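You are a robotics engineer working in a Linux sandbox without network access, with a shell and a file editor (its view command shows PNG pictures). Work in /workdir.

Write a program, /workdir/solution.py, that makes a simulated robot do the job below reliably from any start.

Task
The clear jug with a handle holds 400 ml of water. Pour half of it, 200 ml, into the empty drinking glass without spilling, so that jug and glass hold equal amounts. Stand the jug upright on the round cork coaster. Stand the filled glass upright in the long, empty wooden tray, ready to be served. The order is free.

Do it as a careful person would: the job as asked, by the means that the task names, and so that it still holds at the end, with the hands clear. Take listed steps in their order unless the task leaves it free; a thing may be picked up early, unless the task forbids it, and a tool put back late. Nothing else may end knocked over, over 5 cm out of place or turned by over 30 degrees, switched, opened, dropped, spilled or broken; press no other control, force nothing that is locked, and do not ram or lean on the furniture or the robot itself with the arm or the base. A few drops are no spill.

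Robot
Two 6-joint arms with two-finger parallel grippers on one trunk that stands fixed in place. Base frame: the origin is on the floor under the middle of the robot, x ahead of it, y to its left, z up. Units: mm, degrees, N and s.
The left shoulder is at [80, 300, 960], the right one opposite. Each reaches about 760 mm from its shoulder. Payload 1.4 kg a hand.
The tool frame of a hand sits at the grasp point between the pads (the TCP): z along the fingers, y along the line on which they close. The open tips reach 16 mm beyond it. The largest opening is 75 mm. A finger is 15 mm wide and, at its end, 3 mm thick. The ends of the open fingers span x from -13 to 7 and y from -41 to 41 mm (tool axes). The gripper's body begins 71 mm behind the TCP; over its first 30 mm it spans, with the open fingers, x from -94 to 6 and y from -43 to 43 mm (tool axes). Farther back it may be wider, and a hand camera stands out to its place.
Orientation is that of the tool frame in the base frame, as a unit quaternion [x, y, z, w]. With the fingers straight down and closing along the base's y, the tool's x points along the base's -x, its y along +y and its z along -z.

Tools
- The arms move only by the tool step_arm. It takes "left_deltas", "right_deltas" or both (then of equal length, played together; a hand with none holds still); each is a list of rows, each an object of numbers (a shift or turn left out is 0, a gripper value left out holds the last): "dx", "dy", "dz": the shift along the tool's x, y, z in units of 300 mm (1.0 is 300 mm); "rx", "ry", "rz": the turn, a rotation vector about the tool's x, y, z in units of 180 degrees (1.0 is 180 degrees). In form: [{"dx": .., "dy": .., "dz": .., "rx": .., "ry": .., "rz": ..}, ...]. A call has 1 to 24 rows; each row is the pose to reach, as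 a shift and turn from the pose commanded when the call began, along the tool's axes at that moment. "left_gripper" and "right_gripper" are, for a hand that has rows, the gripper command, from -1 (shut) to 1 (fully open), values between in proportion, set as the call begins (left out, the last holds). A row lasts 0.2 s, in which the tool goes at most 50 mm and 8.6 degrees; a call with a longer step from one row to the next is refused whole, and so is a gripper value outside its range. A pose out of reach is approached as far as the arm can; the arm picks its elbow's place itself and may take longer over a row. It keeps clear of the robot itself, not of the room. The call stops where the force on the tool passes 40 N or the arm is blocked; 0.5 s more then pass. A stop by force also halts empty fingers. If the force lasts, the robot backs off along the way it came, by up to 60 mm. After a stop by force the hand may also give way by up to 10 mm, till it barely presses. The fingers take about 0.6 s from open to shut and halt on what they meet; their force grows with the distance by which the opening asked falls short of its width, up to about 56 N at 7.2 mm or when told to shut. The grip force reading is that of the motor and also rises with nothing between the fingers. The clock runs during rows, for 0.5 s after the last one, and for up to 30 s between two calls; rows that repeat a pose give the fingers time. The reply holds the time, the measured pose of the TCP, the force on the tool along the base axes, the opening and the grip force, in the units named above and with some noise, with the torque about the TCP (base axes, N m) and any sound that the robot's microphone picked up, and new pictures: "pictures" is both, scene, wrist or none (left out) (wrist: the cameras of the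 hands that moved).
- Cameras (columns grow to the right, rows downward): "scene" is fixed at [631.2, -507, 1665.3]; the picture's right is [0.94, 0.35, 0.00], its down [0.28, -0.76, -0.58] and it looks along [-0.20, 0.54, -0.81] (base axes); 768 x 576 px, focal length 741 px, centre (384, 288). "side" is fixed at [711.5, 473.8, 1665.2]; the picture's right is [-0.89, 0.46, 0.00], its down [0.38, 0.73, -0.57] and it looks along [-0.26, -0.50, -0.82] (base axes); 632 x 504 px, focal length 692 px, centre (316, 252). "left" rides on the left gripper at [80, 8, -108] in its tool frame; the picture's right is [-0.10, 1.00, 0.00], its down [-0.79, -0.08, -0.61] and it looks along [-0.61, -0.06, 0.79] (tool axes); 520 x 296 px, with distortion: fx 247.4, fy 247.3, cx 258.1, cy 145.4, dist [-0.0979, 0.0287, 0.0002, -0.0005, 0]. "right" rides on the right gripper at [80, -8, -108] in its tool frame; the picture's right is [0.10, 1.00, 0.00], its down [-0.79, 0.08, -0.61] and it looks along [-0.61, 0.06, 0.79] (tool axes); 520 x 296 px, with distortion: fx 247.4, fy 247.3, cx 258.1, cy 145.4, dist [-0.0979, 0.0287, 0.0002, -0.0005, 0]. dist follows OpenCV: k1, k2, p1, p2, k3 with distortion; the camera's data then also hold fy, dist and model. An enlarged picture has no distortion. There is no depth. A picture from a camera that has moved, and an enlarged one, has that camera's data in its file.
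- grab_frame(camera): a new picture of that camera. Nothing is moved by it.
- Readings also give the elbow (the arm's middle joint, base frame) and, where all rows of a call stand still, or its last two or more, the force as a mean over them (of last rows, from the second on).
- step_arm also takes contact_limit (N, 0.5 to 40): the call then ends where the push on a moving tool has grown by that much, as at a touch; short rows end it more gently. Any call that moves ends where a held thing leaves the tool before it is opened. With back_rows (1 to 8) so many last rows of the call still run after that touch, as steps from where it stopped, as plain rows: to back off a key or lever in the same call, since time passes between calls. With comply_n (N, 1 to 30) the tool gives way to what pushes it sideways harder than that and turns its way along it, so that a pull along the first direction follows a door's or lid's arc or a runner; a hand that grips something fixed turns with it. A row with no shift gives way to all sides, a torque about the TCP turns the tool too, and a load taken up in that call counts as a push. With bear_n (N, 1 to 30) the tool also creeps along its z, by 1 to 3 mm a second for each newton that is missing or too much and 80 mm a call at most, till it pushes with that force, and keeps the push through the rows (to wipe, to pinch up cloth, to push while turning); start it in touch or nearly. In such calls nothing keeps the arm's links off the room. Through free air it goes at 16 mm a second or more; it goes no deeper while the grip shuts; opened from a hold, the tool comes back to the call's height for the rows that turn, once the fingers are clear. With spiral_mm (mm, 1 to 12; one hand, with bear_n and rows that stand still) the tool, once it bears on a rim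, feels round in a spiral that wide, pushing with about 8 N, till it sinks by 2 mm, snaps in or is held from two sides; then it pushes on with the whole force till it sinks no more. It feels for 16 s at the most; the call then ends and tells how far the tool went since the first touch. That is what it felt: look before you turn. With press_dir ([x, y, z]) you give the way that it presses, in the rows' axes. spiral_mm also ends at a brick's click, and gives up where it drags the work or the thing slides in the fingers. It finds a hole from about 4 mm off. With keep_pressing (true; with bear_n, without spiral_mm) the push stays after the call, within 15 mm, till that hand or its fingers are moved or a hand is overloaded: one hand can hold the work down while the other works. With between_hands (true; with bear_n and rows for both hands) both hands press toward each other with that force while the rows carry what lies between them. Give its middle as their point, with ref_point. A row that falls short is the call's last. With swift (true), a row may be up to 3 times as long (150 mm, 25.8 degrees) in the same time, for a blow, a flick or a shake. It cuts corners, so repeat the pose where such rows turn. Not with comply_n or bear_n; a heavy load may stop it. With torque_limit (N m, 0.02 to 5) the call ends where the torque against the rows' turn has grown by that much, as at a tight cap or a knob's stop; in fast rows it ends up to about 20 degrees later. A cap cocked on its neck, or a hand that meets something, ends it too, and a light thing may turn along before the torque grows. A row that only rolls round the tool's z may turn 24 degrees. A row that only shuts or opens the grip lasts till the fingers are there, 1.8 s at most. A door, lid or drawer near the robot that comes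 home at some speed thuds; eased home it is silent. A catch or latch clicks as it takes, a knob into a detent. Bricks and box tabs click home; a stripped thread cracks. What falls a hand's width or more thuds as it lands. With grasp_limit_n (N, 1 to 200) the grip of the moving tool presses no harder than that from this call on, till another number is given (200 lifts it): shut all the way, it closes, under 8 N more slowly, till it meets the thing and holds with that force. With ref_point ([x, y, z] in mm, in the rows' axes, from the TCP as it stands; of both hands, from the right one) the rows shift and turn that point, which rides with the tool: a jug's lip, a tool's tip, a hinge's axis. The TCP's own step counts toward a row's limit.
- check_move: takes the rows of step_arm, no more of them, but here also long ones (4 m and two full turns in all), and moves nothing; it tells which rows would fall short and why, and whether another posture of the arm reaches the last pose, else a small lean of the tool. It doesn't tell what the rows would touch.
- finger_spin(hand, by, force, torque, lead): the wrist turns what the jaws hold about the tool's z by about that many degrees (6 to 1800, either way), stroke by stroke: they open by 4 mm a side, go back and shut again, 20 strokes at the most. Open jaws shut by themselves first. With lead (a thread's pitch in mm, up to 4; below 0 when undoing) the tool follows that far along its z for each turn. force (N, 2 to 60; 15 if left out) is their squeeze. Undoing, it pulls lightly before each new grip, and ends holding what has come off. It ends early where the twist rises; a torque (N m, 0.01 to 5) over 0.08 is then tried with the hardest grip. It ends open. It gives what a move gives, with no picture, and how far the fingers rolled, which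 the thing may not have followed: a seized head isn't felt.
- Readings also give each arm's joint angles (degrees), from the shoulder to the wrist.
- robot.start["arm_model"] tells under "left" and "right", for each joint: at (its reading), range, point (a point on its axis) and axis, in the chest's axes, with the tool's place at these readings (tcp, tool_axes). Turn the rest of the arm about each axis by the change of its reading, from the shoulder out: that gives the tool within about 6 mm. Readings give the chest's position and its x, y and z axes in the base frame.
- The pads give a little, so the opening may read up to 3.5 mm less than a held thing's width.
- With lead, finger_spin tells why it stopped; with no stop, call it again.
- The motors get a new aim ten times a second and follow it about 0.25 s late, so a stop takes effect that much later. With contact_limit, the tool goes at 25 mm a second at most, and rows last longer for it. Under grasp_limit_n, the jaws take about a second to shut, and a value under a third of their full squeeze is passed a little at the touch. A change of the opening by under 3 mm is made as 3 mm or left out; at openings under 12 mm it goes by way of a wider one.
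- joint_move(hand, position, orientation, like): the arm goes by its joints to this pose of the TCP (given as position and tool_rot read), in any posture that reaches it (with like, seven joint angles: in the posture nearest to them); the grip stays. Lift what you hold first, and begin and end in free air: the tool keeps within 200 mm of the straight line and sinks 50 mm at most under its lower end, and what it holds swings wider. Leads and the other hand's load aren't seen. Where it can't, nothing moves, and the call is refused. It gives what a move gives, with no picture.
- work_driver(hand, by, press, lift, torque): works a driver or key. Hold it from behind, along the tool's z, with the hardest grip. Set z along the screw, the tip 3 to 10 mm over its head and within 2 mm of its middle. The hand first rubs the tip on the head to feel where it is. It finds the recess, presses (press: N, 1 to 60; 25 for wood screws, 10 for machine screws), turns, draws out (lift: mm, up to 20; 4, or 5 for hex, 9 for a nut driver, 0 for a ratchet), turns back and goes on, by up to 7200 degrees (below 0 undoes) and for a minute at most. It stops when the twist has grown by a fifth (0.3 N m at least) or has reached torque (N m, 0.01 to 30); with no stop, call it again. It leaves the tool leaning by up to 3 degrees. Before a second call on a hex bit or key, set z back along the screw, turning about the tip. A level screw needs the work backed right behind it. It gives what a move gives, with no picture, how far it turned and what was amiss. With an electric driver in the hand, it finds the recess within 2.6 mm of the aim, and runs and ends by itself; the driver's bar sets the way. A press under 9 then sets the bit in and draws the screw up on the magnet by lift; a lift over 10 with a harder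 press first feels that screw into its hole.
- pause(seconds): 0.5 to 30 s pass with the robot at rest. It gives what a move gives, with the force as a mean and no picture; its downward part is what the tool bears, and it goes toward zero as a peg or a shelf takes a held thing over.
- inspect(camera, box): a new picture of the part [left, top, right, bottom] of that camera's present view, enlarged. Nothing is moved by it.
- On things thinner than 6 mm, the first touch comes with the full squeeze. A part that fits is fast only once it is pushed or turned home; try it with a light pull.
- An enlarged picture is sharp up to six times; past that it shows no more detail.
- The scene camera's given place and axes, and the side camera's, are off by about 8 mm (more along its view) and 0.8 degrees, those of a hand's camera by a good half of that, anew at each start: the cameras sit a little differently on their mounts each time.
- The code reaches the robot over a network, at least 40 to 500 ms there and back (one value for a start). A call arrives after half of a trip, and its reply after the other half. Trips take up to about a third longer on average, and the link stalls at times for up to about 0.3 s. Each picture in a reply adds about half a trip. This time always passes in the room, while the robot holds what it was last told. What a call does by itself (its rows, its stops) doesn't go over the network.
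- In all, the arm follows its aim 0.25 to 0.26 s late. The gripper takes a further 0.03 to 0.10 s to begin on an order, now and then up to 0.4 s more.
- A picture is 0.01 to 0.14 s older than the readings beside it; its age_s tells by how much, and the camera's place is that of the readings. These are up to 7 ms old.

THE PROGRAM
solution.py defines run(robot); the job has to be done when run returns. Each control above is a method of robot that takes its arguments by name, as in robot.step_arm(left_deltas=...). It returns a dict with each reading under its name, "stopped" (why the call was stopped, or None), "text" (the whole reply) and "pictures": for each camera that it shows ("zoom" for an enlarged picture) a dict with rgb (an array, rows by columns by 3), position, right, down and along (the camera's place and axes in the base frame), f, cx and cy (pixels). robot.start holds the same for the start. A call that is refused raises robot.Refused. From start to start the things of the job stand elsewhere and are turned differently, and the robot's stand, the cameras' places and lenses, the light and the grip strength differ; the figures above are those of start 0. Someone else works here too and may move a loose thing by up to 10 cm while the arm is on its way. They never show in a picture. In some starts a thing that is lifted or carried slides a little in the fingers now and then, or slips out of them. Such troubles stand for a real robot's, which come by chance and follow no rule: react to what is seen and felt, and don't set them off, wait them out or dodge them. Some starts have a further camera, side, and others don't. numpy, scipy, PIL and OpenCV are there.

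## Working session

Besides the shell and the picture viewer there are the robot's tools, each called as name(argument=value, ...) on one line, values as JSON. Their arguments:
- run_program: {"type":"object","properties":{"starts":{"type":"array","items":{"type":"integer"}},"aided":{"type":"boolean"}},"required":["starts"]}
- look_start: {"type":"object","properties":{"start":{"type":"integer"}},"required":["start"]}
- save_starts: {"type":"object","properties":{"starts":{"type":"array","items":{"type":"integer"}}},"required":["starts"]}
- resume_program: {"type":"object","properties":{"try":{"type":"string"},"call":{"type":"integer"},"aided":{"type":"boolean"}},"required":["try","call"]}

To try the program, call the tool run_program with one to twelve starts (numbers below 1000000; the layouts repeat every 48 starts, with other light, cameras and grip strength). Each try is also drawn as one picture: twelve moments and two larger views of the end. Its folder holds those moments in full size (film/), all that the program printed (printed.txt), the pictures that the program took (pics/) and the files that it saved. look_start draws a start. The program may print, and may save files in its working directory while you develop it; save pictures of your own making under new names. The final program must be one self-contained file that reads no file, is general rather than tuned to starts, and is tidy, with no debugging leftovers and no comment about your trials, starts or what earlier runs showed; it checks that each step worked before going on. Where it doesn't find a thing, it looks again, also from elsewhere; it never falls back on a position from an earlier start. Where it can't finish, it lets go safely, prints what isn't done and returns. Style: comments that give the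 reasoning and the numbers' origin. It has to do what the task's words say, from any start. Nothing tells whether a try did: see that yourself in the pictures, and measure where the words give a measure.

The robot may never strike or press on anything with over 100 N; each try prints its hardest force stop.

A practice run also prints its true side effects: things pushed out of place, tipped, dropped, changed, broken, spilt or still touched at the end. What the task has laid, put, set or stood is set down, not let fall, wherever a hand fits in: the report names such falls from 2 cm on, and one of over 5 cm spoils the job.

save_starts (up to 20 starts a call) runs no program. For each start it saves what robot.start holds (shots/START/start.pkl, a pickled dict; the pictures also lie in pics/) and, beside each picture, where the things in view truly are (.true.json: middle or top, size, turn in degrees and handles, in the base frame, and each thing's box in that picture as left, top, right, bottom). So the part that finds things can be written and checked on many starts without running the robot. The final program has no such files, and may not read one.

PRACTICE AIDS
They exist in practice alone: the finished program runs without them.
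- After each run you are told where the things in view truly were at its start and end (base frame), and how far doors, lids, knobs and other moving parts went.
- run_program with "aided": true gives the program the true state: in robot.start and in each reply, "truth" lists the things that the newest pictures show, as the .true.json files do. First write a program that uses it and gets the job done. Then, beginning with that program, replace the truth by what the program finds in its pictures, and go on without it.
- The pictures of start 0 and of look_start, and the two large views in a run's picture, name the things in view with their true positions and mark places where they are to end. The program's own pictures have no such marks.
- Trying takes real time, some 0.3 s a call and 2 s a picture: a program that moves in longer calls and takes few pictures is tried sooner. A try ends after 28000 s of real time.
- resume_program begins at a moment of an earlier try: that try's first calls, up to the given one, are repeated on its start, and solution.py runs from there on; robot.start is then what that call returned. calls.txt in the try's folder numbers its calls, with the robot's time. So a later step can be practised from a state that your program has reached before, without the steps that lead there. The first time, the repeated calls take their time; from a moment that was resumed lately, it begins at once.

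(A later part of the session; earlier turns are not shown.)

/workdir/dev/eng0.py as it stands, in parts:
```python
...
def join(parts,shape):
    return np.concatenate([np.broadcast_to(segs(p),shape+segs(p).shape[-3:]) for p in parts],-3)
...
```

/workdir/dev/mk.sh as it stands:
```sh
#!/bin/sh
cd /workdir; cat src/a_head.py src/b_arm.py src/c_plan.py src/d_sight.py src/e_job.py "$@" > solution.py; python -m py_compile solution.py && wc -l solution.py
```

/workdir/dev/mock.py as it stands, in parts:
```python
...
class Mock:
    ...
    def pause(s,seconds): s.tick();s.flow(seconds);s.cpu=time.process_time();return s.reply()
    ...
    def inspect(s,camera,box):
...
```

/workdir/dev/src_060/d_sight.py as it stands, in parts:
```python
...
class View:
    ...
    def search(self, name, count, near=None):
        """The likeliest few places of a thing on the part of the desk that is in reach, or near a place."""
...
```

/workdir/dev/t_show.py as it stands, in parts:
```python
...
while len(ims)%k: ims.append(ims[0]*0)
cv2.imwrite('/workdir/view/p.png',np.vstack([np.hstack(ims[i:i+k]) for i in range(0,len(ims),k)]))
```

```bash
cd /workdir; dev/mk.sh; ls runs/061_start39 runs/061_start39/pics runs/061_start39/film; cat runs/061_start39/calls.txt | tail -12; python - <<'E'
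import cv2,glob,numpy as np
fs=sorted(glob.glob('/workdir/runs/061_start39/pics/*.png'));print(fs)
ims=[]
for f in fs[-9:]:
    im=cv2.imread(f);s=min(480/im.shape[1],380/im.shape[0]);im=cv2.resize(im,None,fx=s,fy=s,interpolation=cv2.INTER_AREA);o=np.zeros((380,480,3),np.uint8);o[:im.shape[0],:im.shape[1]]=im;cv2.putText(o,f.split('/')[-1],(5,20),0,.6,(0,255,255),2);ims.append(o)
while len(ims)%3: ims.append(ims[0]*0)
cv2.imwrite('/workdir/view/p.png',np.vstack([np.hstack(ims[i:i+3]) for i in range(0,len(ims),3)]))
E
```

```text
1695 solution.py
runs/061_start39:
calls.txt
film
film.png
pics
printed.txt
solution.py

runs/061_start39/film:
00_0s.png
01_19s.png
02_35s.png
03_53s.png
04_69s.png
05_86s.png
06_98s.png
07_116s.png
08_130s.png
09_153s.png
10_171s.png
11_200s.png

runs/061_start39/pics:
156_zoom.json
156_zoom.png
157_zoom.json
157_zoom.png
158_right.json
158_right.png
160_zoom.json
160_zoom.png
161_zoom.json
161_zoom.png
162_right.json
162_right.png
124 190.1 s inspect
125 191.9 s joint_move
126 193.1 s joint_move
127 193.9 s joint_move
128 194.3 s inspect
129 194.7 s inspect
130 195.2 s grab_frame
131 197.1 s pause
132 197.4 s inspect
133 197.9 s inspect
134 198.3 s grab_frame
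135 200.3 s pause
['/workdir/runs/061_start39/pics/156_zoom.png', '/workdir/runs/061_start39/pics/157_zoom.png', '/workdir/runs/061_start39/pics/158_right.png', '/workdir/runs/061_start39/pics/160_zoom.png', '/workdir/runs/061_start39/pics/161_zoom.png', '/workdir/runs/061_start39/pics/162_right.png']
```

View /workdir/view/p.png

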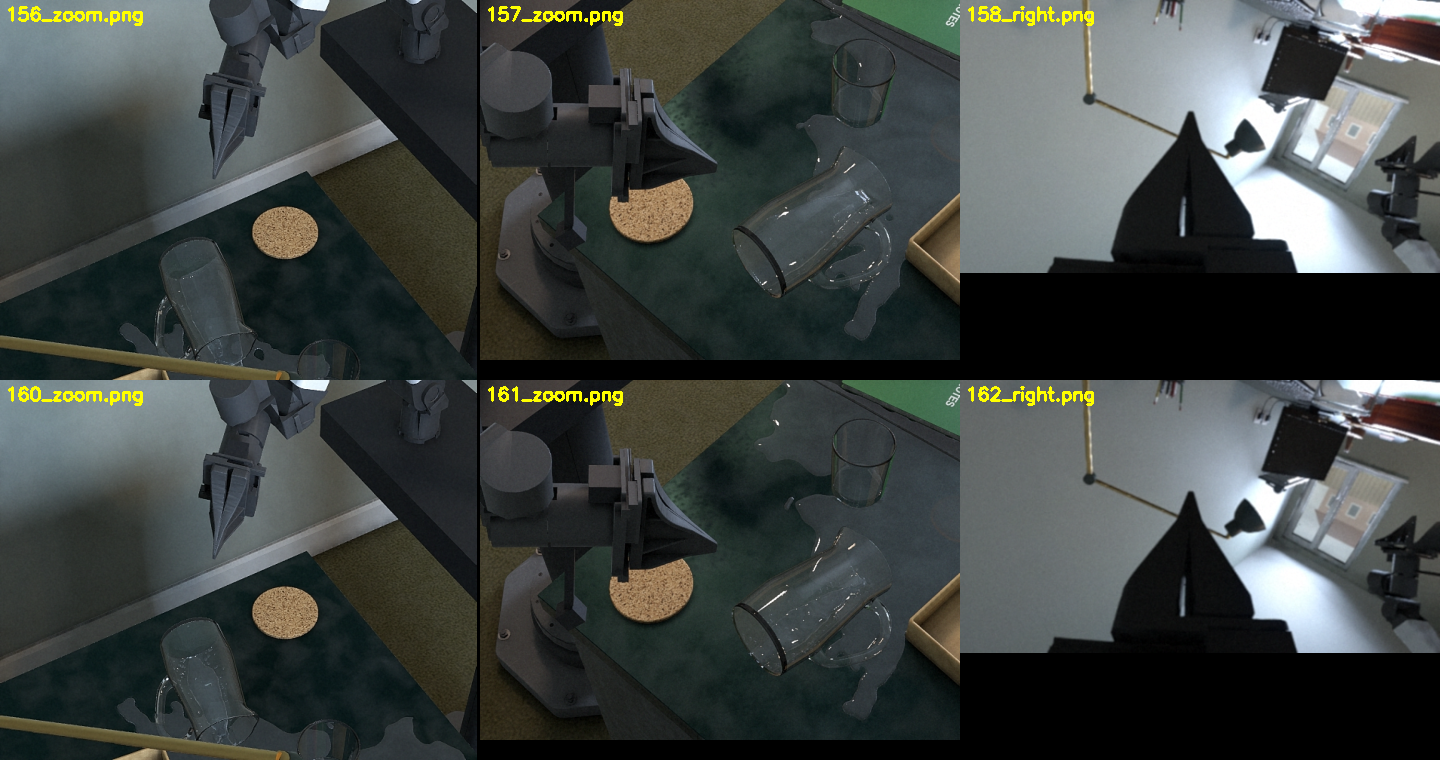

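```bash
cd /workdir; cat > solution.py <<'E'
def run(robot):
    print("\n".join(l for l in robot.start["text"].split("\n") if "right" in l or "stop" in l or "sound" in l))
    for k in range(2):
        r = robot.inspect(camera="side", box=[180, 60, 400, 260])
        print([(t["name"], t.get("centre"), t.get("tilt"), t.get("yaw")) for t in r.get("truth", []) if "jug" in t["name"]])
        r = robot.inspect(camera="scene", box=[200, 230, 460, 470])
        r = robot.grab_frame(camera="right")
        r = robot.pause(seconds=1.0)
        print("\n".join(l for l in r["text"].split("\n") if "right" in l or "stop" in l or "sound" in l))
E
```

```text
(no output)
```

resume_program(try="060_start39", call=126, aided=true)

```text
start 39: the program ran to its end; ended at 200 s after 8 calls; force stops 0; side effects: water jug tipped; spilled 393 ml or g; water jug was dropped, not set down; something was spilt; picture: runs/062_start39/film.png
truly, at the start (base frame, mm): water jug middle [566.0, -125.0, 834.0], turned 103.0 degrees; tumbler middle [500.0, 128.0, 796.0], turned 117.0 degrees; coaster top [397.0, -154.0, 756.0], turned 70.0 degrees; string tray top [748.0, 99.0, 754.0], turned 82.0 degrees; practice notebook middle [470.0, 350.0, 758.0], turned -84.0 degrees; coaster middle [397.0, -154.0, 753.0], turned 70.0 degrees; pencil middle [440.0, 465.0, 756.0], turned 7.0 degrees; computer mouse middle [730.0, 295.0, 771.0], turned -80.0 degrees; mahogany ukulele middle [477.0, 770.0, 789.0], turned -26.0 degrees; desk lamp arm middle [677.0, 355.0, 1181.0], turned to 0.1 degrees (shut -25.0, open 30.0); string tray middle [748.0, 99.0, 770.0], turned 82.0 degrees; desk pad middle [594.0, 654.0, 751.0], turned -90.0 degrees
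truly, at the end (base frame, mm): water jug middle [590.0, -70.0, 787.0], turned -12.0 degrees; tumbler middle [500.0, 128.0, 796.0], turned 117.0 degrees; coaster top [397.0, -154.0, 756.0], turned 71.0 degrees; string tray top [748.0, 99.0, 754.0], turned 82.0 degrees; coaster middle [397.0, -154.0, 753.0], turned 71.0 degrees; pencil middle [440.0, 465.0, 756.0], turned 7.0 degrees; mahogany ukulele middle [477.0, 770.0, 789.0], turned -26.0 degrees; practice notebook middle [470.0, 350.0, 758.0], turned -84.0 degrees; mahogany ukulele g string middle [466.0, 784.0, 818.0], slid to 0.0 (shut 0.0, open 3.0); mahogany ukulele c string middle [476.0, 779.0, 818.0], slid to 0.0 (shut 0.0, open 3.0); mahogany ukulele e string middle [486.0, 774.0, 818.0], slid to 0.0 (shut 0.0, open 3.0); mahogany ukulele a string middle [496.0, 769.0, 818.0], slid to 0.0 (shut 0.0, open 3.0); string tray middle [748.0, 99.0, 770.0], turned 82.0 degrees; felt pick middle [351.0, 871.0, 754.0], turned -90.0 degrees
truly, parts that move: desk lamp arm turns from -25 (shut) to 30 (open) degrees: 0.1 at the start, 0.1 to 0.1 on the way, 0.1 at the end; mahogany ukulele g string slides from 0 (shut) to 3 (open) mm: 0 at the start, 0 to 0 on the way, 0 at the end; mahogany ukulele c string slides from 0 (shut) to 3 (open) mm: 0 at the start, 0 to 0 on the way, 0 at the end; mahogany ukulele e string slides from 0 (shut) to 3 (open) mm: 0 at the start, 0 to 0 on the way, 0 at the end; mahogany ukulele a string slides from 0 (shut) to 3 (open) mm: 0 at the start, 0 to 0 on the way, 0 at the end; desk lamp button slides from 0 (shut) to 3 (open) mm: -0 at the start, -0 to -0 on the way, -0 at the end
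right_position: [486.6, -163.7, 912.1]
right_tool_rot: [-0.36, 0.704, 0.222, 0.57]
right_wrist_force: [6.9, -0.4, -7.4]
right_ft_torque: [0.05, 0.12, 0.07]
right_opening: 28.1
right_gripper_force: 0.1
right_joint angles: [4.8, 16.0, 0.0, 137.7, -44.0, 48.1, -19.1]
right_elbow: [152.0, -292.1, 1213.9]
[('water jug', [551.0, -63.0, 804.0], 91, -15.0)]
right_position: [496.8, -160.7, 944.8]
right_tool_rot: [-0.364, 0.669, 0.216, 0.611]
right_wrist_force: [0.8, 0.2, -1.7]
right_mean force: [-0.15, 0.12, -2.32]
right_ft_torque: [-0.07, 0.08, -0.06]
right_opening: 0.0
right_gripper_force: 40.2
right_joint angles: [4.7, 14.1, 0.0, 137.0, -48.5, 47.3, -17.7]
right_elbow: [144.1, -293.0, 1216.0]
[('water jug', [590.0, -70.0, 788.0], 93, -12.0)]
right_position: [497.0, -160.6, 945.3]
right_tool_rot: [-0.364, 0.668, 0.216, 0.612]
right_wrist_force: [-0.4, 0.6, -1.9]
right_mean force: [-0.01, 0.43, -2.33]
right_ft_torque: [-0.08, 0.05, -0.09]
right_opening: 0.0
right_gripper_force: 40.9
right_joint angles: [4.7, 14.1, 0.0, 136.9, -48.5, 47.3, -17.7]
right_elbow: [144.1, -293.0, 1216.0]
```

```bash
cd /workdir; dev/mk.sh; cat > dev/last.py <<'E'
import cv2,glob,numpy as np,sys
fs=sorted(glob.glob(sys.argv[1]+'/pics/*.png'))
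ims=[]
for f in fs[-int(sys.argv[2]):]:
    im=cv2.imread(f);s=min(480/im.shape[1],380/im.shape[0]);im=cv2.resize(im,None,fx=s,fy=s,interpolation=cv2.INTER_AREA);o=np.zeros((380,480,3),np.uint8);o[:im.shape[0],:im.shape[1]]=im;cv2.putText(o,f.split('/')[-1],(5,20),0,.6,(0,255,255),2);ims.append(o)
while len(ims)%3: ims.append(ims[0]*0)
cv2.imwrite('/workdir/view/p.png',np.vstack([np.hstack(ims[i:i+3]) for i in range(0,len(ims),3)]))
E
python dev/last.py runs/062_start39 6
```

```text
1695 solution.py
```

View /workdir/view/p.png

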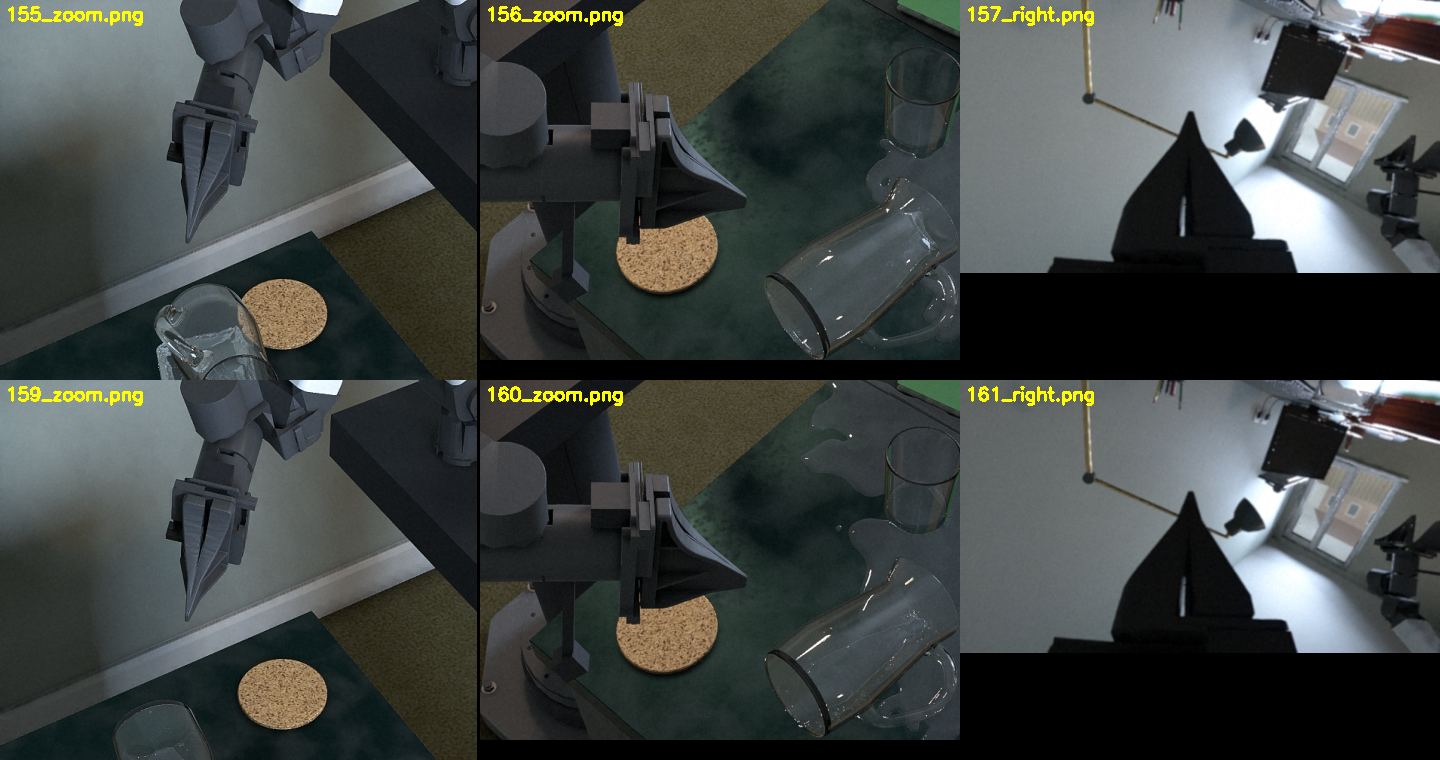

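```bash
cd /workdir; python - <<'E'
import glob,re
tot=0
for f in sorted(glob.glob('runs/0[4-5]*/log.txt')):
    hold=None;first=None;out=[]
    for l in open(f):
        if 'TAKE' in l:
            hold='handle' if 'handle' in l else l.split()[3]; first=first or hold
        if hold=='handle' and 'review' in l:
            m=re.search(r'slid \[(.*)\]',l)
            if m:
                v=[float(x) for x in m.group(1).replace(',',' ').split()]
                if max(map(abs,v))>9: out.append((l.split()[0],v))
        if 'left the tool' in l: out.append(('OUT',hold))
        if 'turned in the fingers' in l: out.append('TURNED')
    tot+=1
    if out: print(f[5:-8],first,out[:4])
print(tot)
E
cat runs/060_start40/printed.txt
```

```text
041_start3 jug [('118', [23.0, 15.0, 7.0]), ('125', [21.0, 17.0, 9.0]), 'TURNED', ('140', [21.0, 17.0, 8.0])]
045_start0 jug [('OUT', 'jug'), ('242', [14.0, 2.0, -8.0]), ('248', [13.0, 2.0, -10.0]), ('255', [12.0, 2.0, -10.0])]
045_start23 jug [('97', [18.0, 1.0, -11.0]), ('102', [18.0, 1.0, -12.0]), ('108', [18.0, 3.0, -12.0]), ('113', [18.0, 2.0, -13.0])]
046_start23 jug [('199', [15.0, 3.0, -5.0]), ('205', [13.0, 2.0, -4.0]), ('211', [14.0, 5.0, -3.0]), ('216', [21.0, 8.0, -4.0])]
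047_start1 handle [('42', [13.0, 7.0, 2.0]), ('53', [15.0, 9.0, 1.0]), ('60', [14.0, 9.0, 3.0]), ('154', [14.0, 9.0, 0.0])]
047_start13 jug [('204', [12.0, 6.0, 1.0]), ('211', [12.0, 6.0, 0.0]), ('OUT', 'glass')]
047_start19 handle [('126', [18.0, 7.0, -0.0]), ('134', [20.0, 7.0, 1.0]), ('139', [18.0, 6.0, -0.0]), ('OUT', 'glass')]
047_start20 jug [('202', [10.0, 2.0, 6.0]), ('208', [10.0, 2.0, 7.0])]
047_start26 jug [('135', [6.0, 2.0, -11.0]), ('141', [6.0, 1.0, -10.0]), ('147', [5.0, 1.0, -16.0]), ('153', [6.0, 1.0, -10.0])]
047_start5 jug [('146', [9.0, 1.0, -10.0]), ('153', [9.0, 1.0, -11.0]), ('161', [10.0, 1.0, -12.0]), ('168', [10.0, 1.0, -13.0])]
048_start13 jug [('206', [10.0, 3.0, 4.0]), ('214', [10.0, 4.0, 3.0]), ('OUT', 'glass')]
048_start17 jug [('131', [26.0, 3.0, 15.0]), 'TURNED', ('136', [27.0, 3.0, 10.0]), ('147', [25.0, 5.0, 8.0])]
048_start19 handle [('OUT', 'glass'), ('OUT', 'glass')]
048_start21 handle [('65', [7.0, 10.0, -4.0]), ('160', [6.0, 11.0, -2.0])]
048_start26 jug [('143', [12.0, 4.0, 6.0]), ('152', [15.0, 8.0, 4.0]), ('159', [15.0, 12.0, 3.0]), ('242', [15.0, 13.0, 3.0])]
048_start29 jug [('OUT', 'jug'), ('221', [11.0, 2.0, -4.0]), ('227', [11.0, 2.0, -3.0])]
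048_start33 handle [('48', [5.0, 5.0, -10.0]), ('58', [7.0, 4.0, -11.0]), ('153', [7.0, 4.0, -11.0]), ('163', [6.0, -0.0, -10.0])]
048_start35 jug [('109', [12.0, 1.0, -9.0]), ('119', [13.0, 3.0, -9.0]), ('126', [16.0, 6.0, -11.0]), ('218', [17.0, 6.0, -11.0])]
048_start5 jug [('159', [8.0, 3.0, -10.0]), ('170', [10.0, 2.0, -10.0]), ('180', [9.0, 2.0, -14.0]), ('269', [9.0, 2.0, -12.0])]
049_start21 handle [('55', [10.0, 5.0, -9.0]), ('65', [8.0, 10.0, -10.0])]
050_start69 handle [('73', [3.0, 10.0, -4.0])]
052_start125857 handle [('143', [12.0, 7.0, -3.0]), ('147', [12.0, 6.0, -3.0])]
052_start548366 jug [('94', [11.0, 3.0, -5.0]), ('104', [10.0, 4.0, -5.0]), ('206', [11.0, 4.0, -5.0]), ('215', [12.0, 2.0, -6.0])]
052_start643996 jug [('OUT', 'jug')]
055_start13 jug [('OUT', 'jug')]
055_start142931 jug [('115', [10.0, 4.0, -10.0]), ('122', [11.0, 6.0, -9.0]), ('221', [11.0, 6.0, -9.0]), ('230', [13.0, 6.0, -10.0])]
055_start183431 jug [('93', [10.0, 4.0, -3.0]), ('99', [15.0, 4.0, -6.0]), ('105', [15.0, 4.0, -6.0]), ('113', [15.0, 3.0, -4.0])]
055_start252803 jug [('OUT', 'jug'), ('87', [2.0, 1.0, -10.0]), ('98', [6.0, 4.0, -10.0]), ('210', [11.0, 8.0, -9.0])]
055_start720248 jug [('OUT', 'jug'), ('221', [18.0, 0.0, -6.0]), ('226', [18.0, -0.0, -12.0]), ('OUT', 'glass')]
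059_start183431 jug [('OUT', 'jug'), ('OUT', 'jug'), ('OUT', 'glass'), ('OUT', 'glass')]
059_start636434 jug [('197', [10.0, -1.0, -6.0])]
059_start639240 jug [('OUT', 'jug')]
059_start720248 jug [('111', [36.0, 12.0, 34.0]), 'TURNED', ('116', [36.0, 12.0, 34.0]), ('127', [38.0, 17.0, 34.0])]
83
Trouble: there is no way to carry the jug by its rim.
Trouble: there is no way to carry the jug by its rim.
Trouble: there is no way to carry the jug by its rim.
Trouble: there is no way to carry the jug by its rim.
Not done: the jug is not on the coaster.
```

View /workdir/runs/060_start40/film.png

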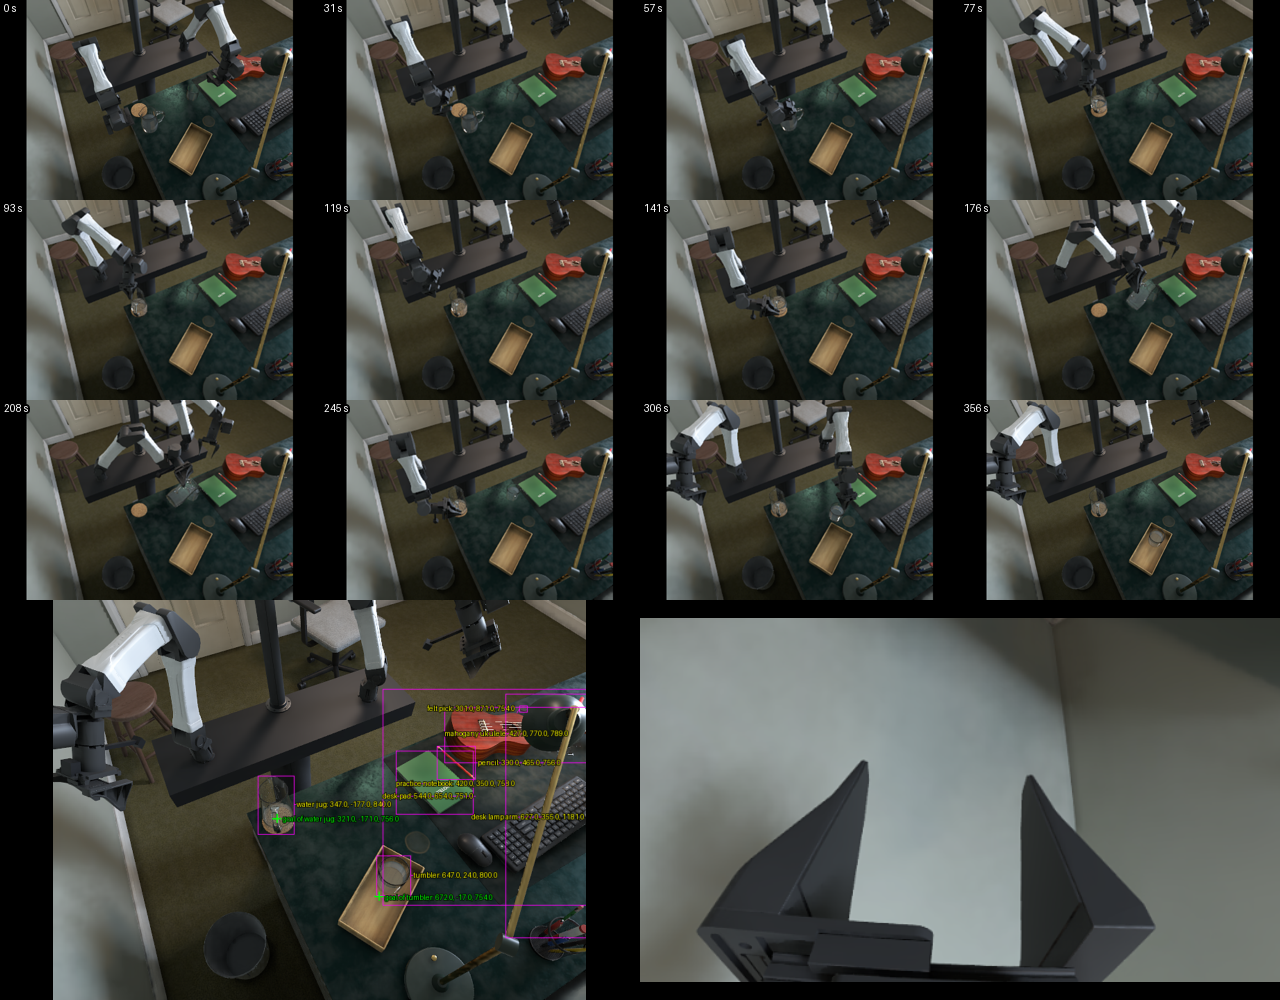

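```bash
cd /workdir; python - <<'E'
import glob,re,numpy as np
res={'handle':[], 'back':[], 'jug':[], 'glass':[]}
for f in sorted(glob.glob('runs/05[2-9]*/log.txt')+glob.glob('runs/04[78]*/log.txt')):
    hold=None;errs=[]
    for l in open(f):
        if 'TAKE' in l: hold='handle' if 'handle' in l else l.split()[3];errs=[];k=0
        if 'FILL' in l: hold='back';k=1
        if 'WITHDRAW' in l: hold=None
        if hold and ' fit ' in l and ('glass' if hold=='glass' else 'jug') in l and 'err' in l:
            m=re.search(r'(\d\.\d\d) s.*err \[(.*?)\] tilt (\d+)/(\d+)',l)
            if m: errs.append((float(m.group(1)),[float(x) for x in m.group(2).split()],int(m.group(3)),int(m.group(4)),l.split()[4]))
        if hold and 'review' in l:
            m=re.search(r'foot \[(.*?)\] tilt (\d+)',l)
            e=[x for x in errs if x[4] in('scene','side')]
            if m and e:
                foot=[float(x) for x in m.group(1).split()];b=max(e)
                res[hold].append((foot[2]-750-b[1][2]-44*np.sin(np.radians(b[3])),b[1][2],b[3],k,f[5:-8],l.split()[0]))
            errs=[];k+=1
for k,v in res.items():
    a=np.array([x[:4] for x in v],float)
    for nm,s in(('first',a[:,3]==0),('later',a[:,3]>0)):
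        if s.any(): print(k,nm,s.sum(),'clearance pct',np.percentile(a[s,0],[0,2,10,50,90]).round(),'z err',np.percentile(a[s,1],[0,5,50,95,100]).round())
print(sorted([x for x in res['back']])[:8]);print(sorted([x for x in res['handle'] if x[3]])[:8])
E
sed -n 330,515p src/d_sight.py
```

```text
handle first 57 clearance pct [-9. -5.  6. 19. 28.] z err [-15.  -9.   3.  15.  22.]
handle later 100 clearance pct [13. 17. 26. 38. 60.] z err [-29. -12.   2.  12.  17.]
back later 176 clearance pct [20. 26. 33. 44. 57.] z err [-26. -12.   1.  13.  17.]
jug first 52 clearance pct [ 3.  6. 11. 19. 26.] z err [-10.  -5.   1.  10.  12.]
jug later 112 clearance pct [ 3.  7. 11. 24. 32.] z err [-18. -10.   1.  15.  19.]
glass first 57 clearance pct [ 2.  2.  7. 19. 53.] z err [-17.  -7.   2.   8.  18.]
glass later 165 clearance pct [ 1.  9. 32. 57. 67.] z err [-19. -12.  -1.  17.  30.]
[(np.float64(19.60440420343203), 13.0, 11, 2, '047_start13', '204'), (np.float64(20.40074761622325), 10.0, 6, 2, '059_start765822', '148'), (np.float64(23.85188560401859), 17.0, 12, 5, '055_start252803', '237'), (np.float64(25.711669541280592), 16.0, 26, 1, '048_start33', '153'), (np.float64(26.116883538229843), 17.0, 9, 4, '055_start252803', '231'), (np.float64(26.68588376911726), 0.0, 58, 1, '047_start5', '282'), (np.float64(28.165147319103042), 12.0, 5, 2, '048_start13', '206'), (np.float64(28.232094116759527), 14.0, 1, 3, '055_start13', '261')]
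[(np.float64(13.135644992199582), 17.0, 17, 1, '059_start111182', '109'), (np.float64(16.887301627791913), -2.0, 45, 1, '059_start720248', '111'), (np.float64(17.395512247287137), 7.0, 34, 1, '047_start20', '101'), (np.float64(18.43503169980412), -3.0, 44, 2, '059_start720248', '116'), (np.float64(20.711669541280592), 3.0, 26, 1, '048_start26', '152'), (np.float64(21.13564499219958), 11.0, 17, 1, '059_start639240', '176'), (np.float64(22.403252247502316), 4.0, 18, 1, '048_start21', '55'), (np.float64(23.343251237420805), 6.0, 28, 1, '059_start183431', '159')]
        box = part if (part[1] - part[0]).min() > 30 else box
    return robot.inspect(camera=camera, box=box.astype(int).ravel().tolist())["pictures"]["zoom"]


class Camera:
    """A fixed camera. Its errors come to much the same shift all over the desk, which it learns."""

    # Ratings from which a thing counts as seen; look-alikes stay below.
    SEEN = {"coaster": 0.5, "tray": 0.5, "jug": 0.33, "glass": 0.33}

    def __init__(self, robot, name):
        self.robot, self.name = robot, name
        self.given = View(robot.start["pictures"][name]).camera
        self.sights = {}  # where it saw the standing things, without the offset
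        self.offset = np.zeros(3)
        self.distrust()

    def distrust(self):
        """It sits some 8 mm off its given place, and looks some 0.8 degrees aside."""
        self.doubt = np.hypot(8, 0.014 * np.linalg.norm(self.given[:3, 3] - [500, 0, DESK]))

    def mend(self, errors, gain):
        """Shifts the offset by the errors of the named things' sights. Along a line of sight they tell nothing."""
        rays = np.array([self.sights[name][:3, 3] - self.given[:3, 3] for name in errors])
        errors = np.array(list(errors.values()))
        across = errors - rays * ((errors * rays).sum(1) / (rays ** 2).sum(1))[:, None]
        self.offset = self.offset + gain * across.mean(0)

    def learn(self, name, place):
        """Corrects the offset by a thing that a hand has found at this place, to some 4 mm."""
        self.mend({name: (place - self.place(name, place[2, 3]))[:3, 3]}, self.doubt ** 2 / (self.doubt ** 2 + 4 ** 2))
        self.sights[name] = self.sights[name] @ turn("z", heading_of(place) - heading_of(self.sights[name]))
        self.doubt = 4.0

    def view(self, points=None):
        return View(enlarged(self.robot, self.name, shift(*self.offset) @ self.given, points), self.offset)

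    def place(self, name, z=DESK):
        return self.grounded(self.sights[name], z)

    def grounded(self, sight, z=DESK):
        """Where a sight puts a thing that stands at this height, which tells more than its size does."""
        foot, ray = sight[:3, 3] + self.offset, sight[:3, 3] - self.given[:3, 3]
        foot = foot + ray * (z - foot[2]) / ray[2]
        return standing(foot[0], foot[1], heading_of(sight), z)

    def spot(self, wide, name, last, anywhere, jug):
        """A sight of a thing, or None, and its rating. jug is a pose not to take for the glass."""
        def blanked(view):
            if name == "glass" and jug is not None:
                view.blank("jug", jug)
            return view

        wide = blanked(wide)
        fits = [] if last is None else [wide.fit(name, last, 4, 4, 0.5)]
        sure = name in self.sights and fits[0][1] > 1.3 * self.SEEN[name]
        if not sure:
            fits += [wide.fit(name, guess, 4, 4, 0.5) for guess in wide.search(name, 5, None if anywhere else last)]
        if not sure and name in WALLS:
            # The fine lines of glass are only told from their look-alikes in an enlarged picture.
            likely, fits = sorted(fits, key=lambda fit: -fit[1]), []
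            for guess, rating in likely:
                if (rating > max(0.65 * likely[0][1], 0.6 * self.SEEN[name]) and len(fits) < 3
                        and all(distance(guess, pose) > 15 for pose, _ in fits)):
                    view = blanked(self.view(around(name, guess, 25)))
                    fits.append(view.fit_standing(name, view.spun(name, guess, 2), 7, 7, 0.5))
                    if fits[-1][1] > 1.4 * self.SEEN[name]:
                        break
        pose, rating = max(fits, key=lambda fit: fit[1], default=(None, 0))
        return shift(*-self.offset) @ pose if rating > self.SEEN[name] else None, rating


class Eyes:
    """All cameras. The fixed ones keep track of the things; those on the hands look closely."""

    def __init__(self, robot, arms):
        self.robot, pictures = robot, robot.start["pictures"]
        self.cameras = [Camera(robot, name) for name in ("scene", "side") if name in pictures]
        self.mounts, self.mount_errors, self.windows = {}, {}, {}
        for arm in arms:
            view = View(pictures[arm.side])
            hide_hand(view, arm)
            self.mounts[arm], self.mount_errors[arm] = inverse(arm.pose) @ view.camera, (np.zeros(3), 0.0)
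            view.camera, view.free[[0, -1]], view.free[:, [0, -1]] = self.mounts[arm], 0, 0
            self.windows[arm] = view, cv2.distanceTransform(view.free, cv2.DIST_L2, 3)

    def shown(self, arm, poses, points):
        """The share of points that an open hand at these poses would see, with 5 degrees to spare for its errors."""
        view, clearance = self.windows[arm]
        return (view.sample(clearance, view.pixels(inverse(poses), points)) / (0.09 * view.focus)).clip(0, 1).mean(-1)

    def hand(self, arm, points=None):
        picture = enlarged(self.robot, arm.side, arm.pose @ self.mounts[arm], points)
        view = View(picture, arm.pose[:3, :3] @ self.mount_errors[arm][0])
        hide_hand(view, arm)
        return view

    def calibrate(self, arm):
        """Finds how the hand's camera sits; dark fingers show poorly on the desk, so the best try is kept."""
        if self.mount_errors[arm][1] < 0.8 and arm.opening > 70:
            found = mount_error(View(enlarged(self.robot, arm.side)), arm)
            self.mount_errors[arm] = max(found, self.mount_errors[arm], key=lambda error: error[1])

    def seers(self, name):
        """The fixed cameras that have seen a thing where it stands, the surest first."""
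        return sorted((camera for camera in self.cameras if name in camera.sights), key=lambda camera: camera.doubt)

    def forget(self, name):
        for camera in self.seers(name):
            del camera.sights[name]

    def match(self, heights):
        """Sets the less sure fixed camera right by the surer one, through the things that both see at these heights."""
        surer, *others = sorted(self.cameras, key=lambda camera: camera.doubt)
        for other in others:
            errors = {name: (surer.place(name, z) - other.place(name, z))[:3, 3]
                      for name, z in heights.items() if name in surer.sights and name in other.sights}
            if errors:
                other.mend(errors, 1)
                other.doubt = min(other.doubt, surer.doubt + 1)

    def find(self, name, last, anywhere, jug, slack, wides):
        """Looks for a thing by the fixed cameras, first where it stood. Tells whether it is "still" or "moved".

        Gives None if it isn't seen. wides keeps the cameras' whole pictures from one thing to the next.
        """
        seers, news, still = self.seers(name), [], False
        for camera in seers + [camera for camera in self.cameras if camera not in seers]:
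            wides[camera] = wides.get(camera) or camera.view()
            sight, rating = camera.spot(wides[camera], name, last, anywhere, jug)
            if sight is None:
                continue
            if camera in seers:
                away = distance(camera.grounded(sight), camera.place(name))
            else:
                away = np.inf if last is None else distance(camera.grounded(sight), last) - 2 * camera.doubt
            if away > slack:
                news.append((rating, camera, sight))
                continue
            still = True
            camera.sights.setdefault(name, sight)
            if not anywhere:
                break
        if still or not news:
            return "still" if still else None
        self.forget(name)
        _, best, best_sight = max(news, key=lambda new: new[0])
        for _, camera, sight in news:
            if distance(camera.grounded(sight), best.grounded(best_sight)) < 10 + 2 * (camera.doubt + best.doubt):
                camera.sights[name] = sight
        return "moved"

    def held(self, hold, watch=None):
        """Where a held vessel is seen, by the fixed cameras or in the watching view if there is one; else None."""
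        def fixed():
            return [camera.view(around(hold.name, hold.pose, 40)) for camera in self.cameras]

        views = [watch] if watch else fixed()
        fits = [view.fit_held(hold, hold.pose) for view in views]
        if hold.by_handle and max(rating for _, rating in fits) < 0.42:
            # It is hidden, or its weight has turned it in the fingers, which a vessel that hangs by its
            # rim isn't prone to. What one picture suggests, the others must bear out.
            witnesses = views + (fixed() if watch else []) + [self.hand(hold.arm)]
            guesses = [hold.pose] + [view.turned_held(hold) for view in witnesses]
            trials = [[view.fit_held(hold, guess) for view in witnesses] for guess in guesses]
            support = [sum(max(0, rating - 0.23) for _, rating in trial) for trial in trials]
            support[0] += 0.06
            *fits, (own, own_rating) = trials[np.argmax(support)]
            fits = fits[:len(views)]
            # The holding hand's own camera shares its errors, so it only tells of a big turn.
            if not watch and max(rating for _, rating in fits) < 0.3 and own_rating > 0.25:
                return own if angle_between(own, hold.pose) > 12 else None
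        seen = [(*fit, view) for fit, view in zip(fits, views) if fit[1] > (0.2 if view.overhead(hold) else 0.3)]
        seen.sort(key=lambda sight: sight[2].overhead(hold) - sight[1])
        if not seen:
            return None
        # A picture tells how the vessel is turned, and its place to 2 mm across the line of sight, but
        # along it only to 3 % of the distance. The arm's reading, good to 6 mm, or 9 in height, fills in.
        pose = nudged(hold.pose, hold.arm.pose[:3, 3], np.r_[0, 0, 0, rotation_of(seen[0][0] @ inverse(hold.pose))])
        mouth = [0, 0, HEIGHTS[hold.name], 1]
        weights, pull = np.diag(1 / np.square([6, 6, 9])), 0
        for sight, _, view in seen:
            ray = (sight @ mouth - view.camera[:, 3])[:3]
            weight = inverse(2 ** 2 * np.eye(3) + 0.03 ** 2 * np.outer(ray, ray))
            weights, pull = weights + weight, pull + weight @ ((sight - pose) @ mouth)[:3]
        return shift(*np.linalg.solve(weights, pull)) @ pose
```

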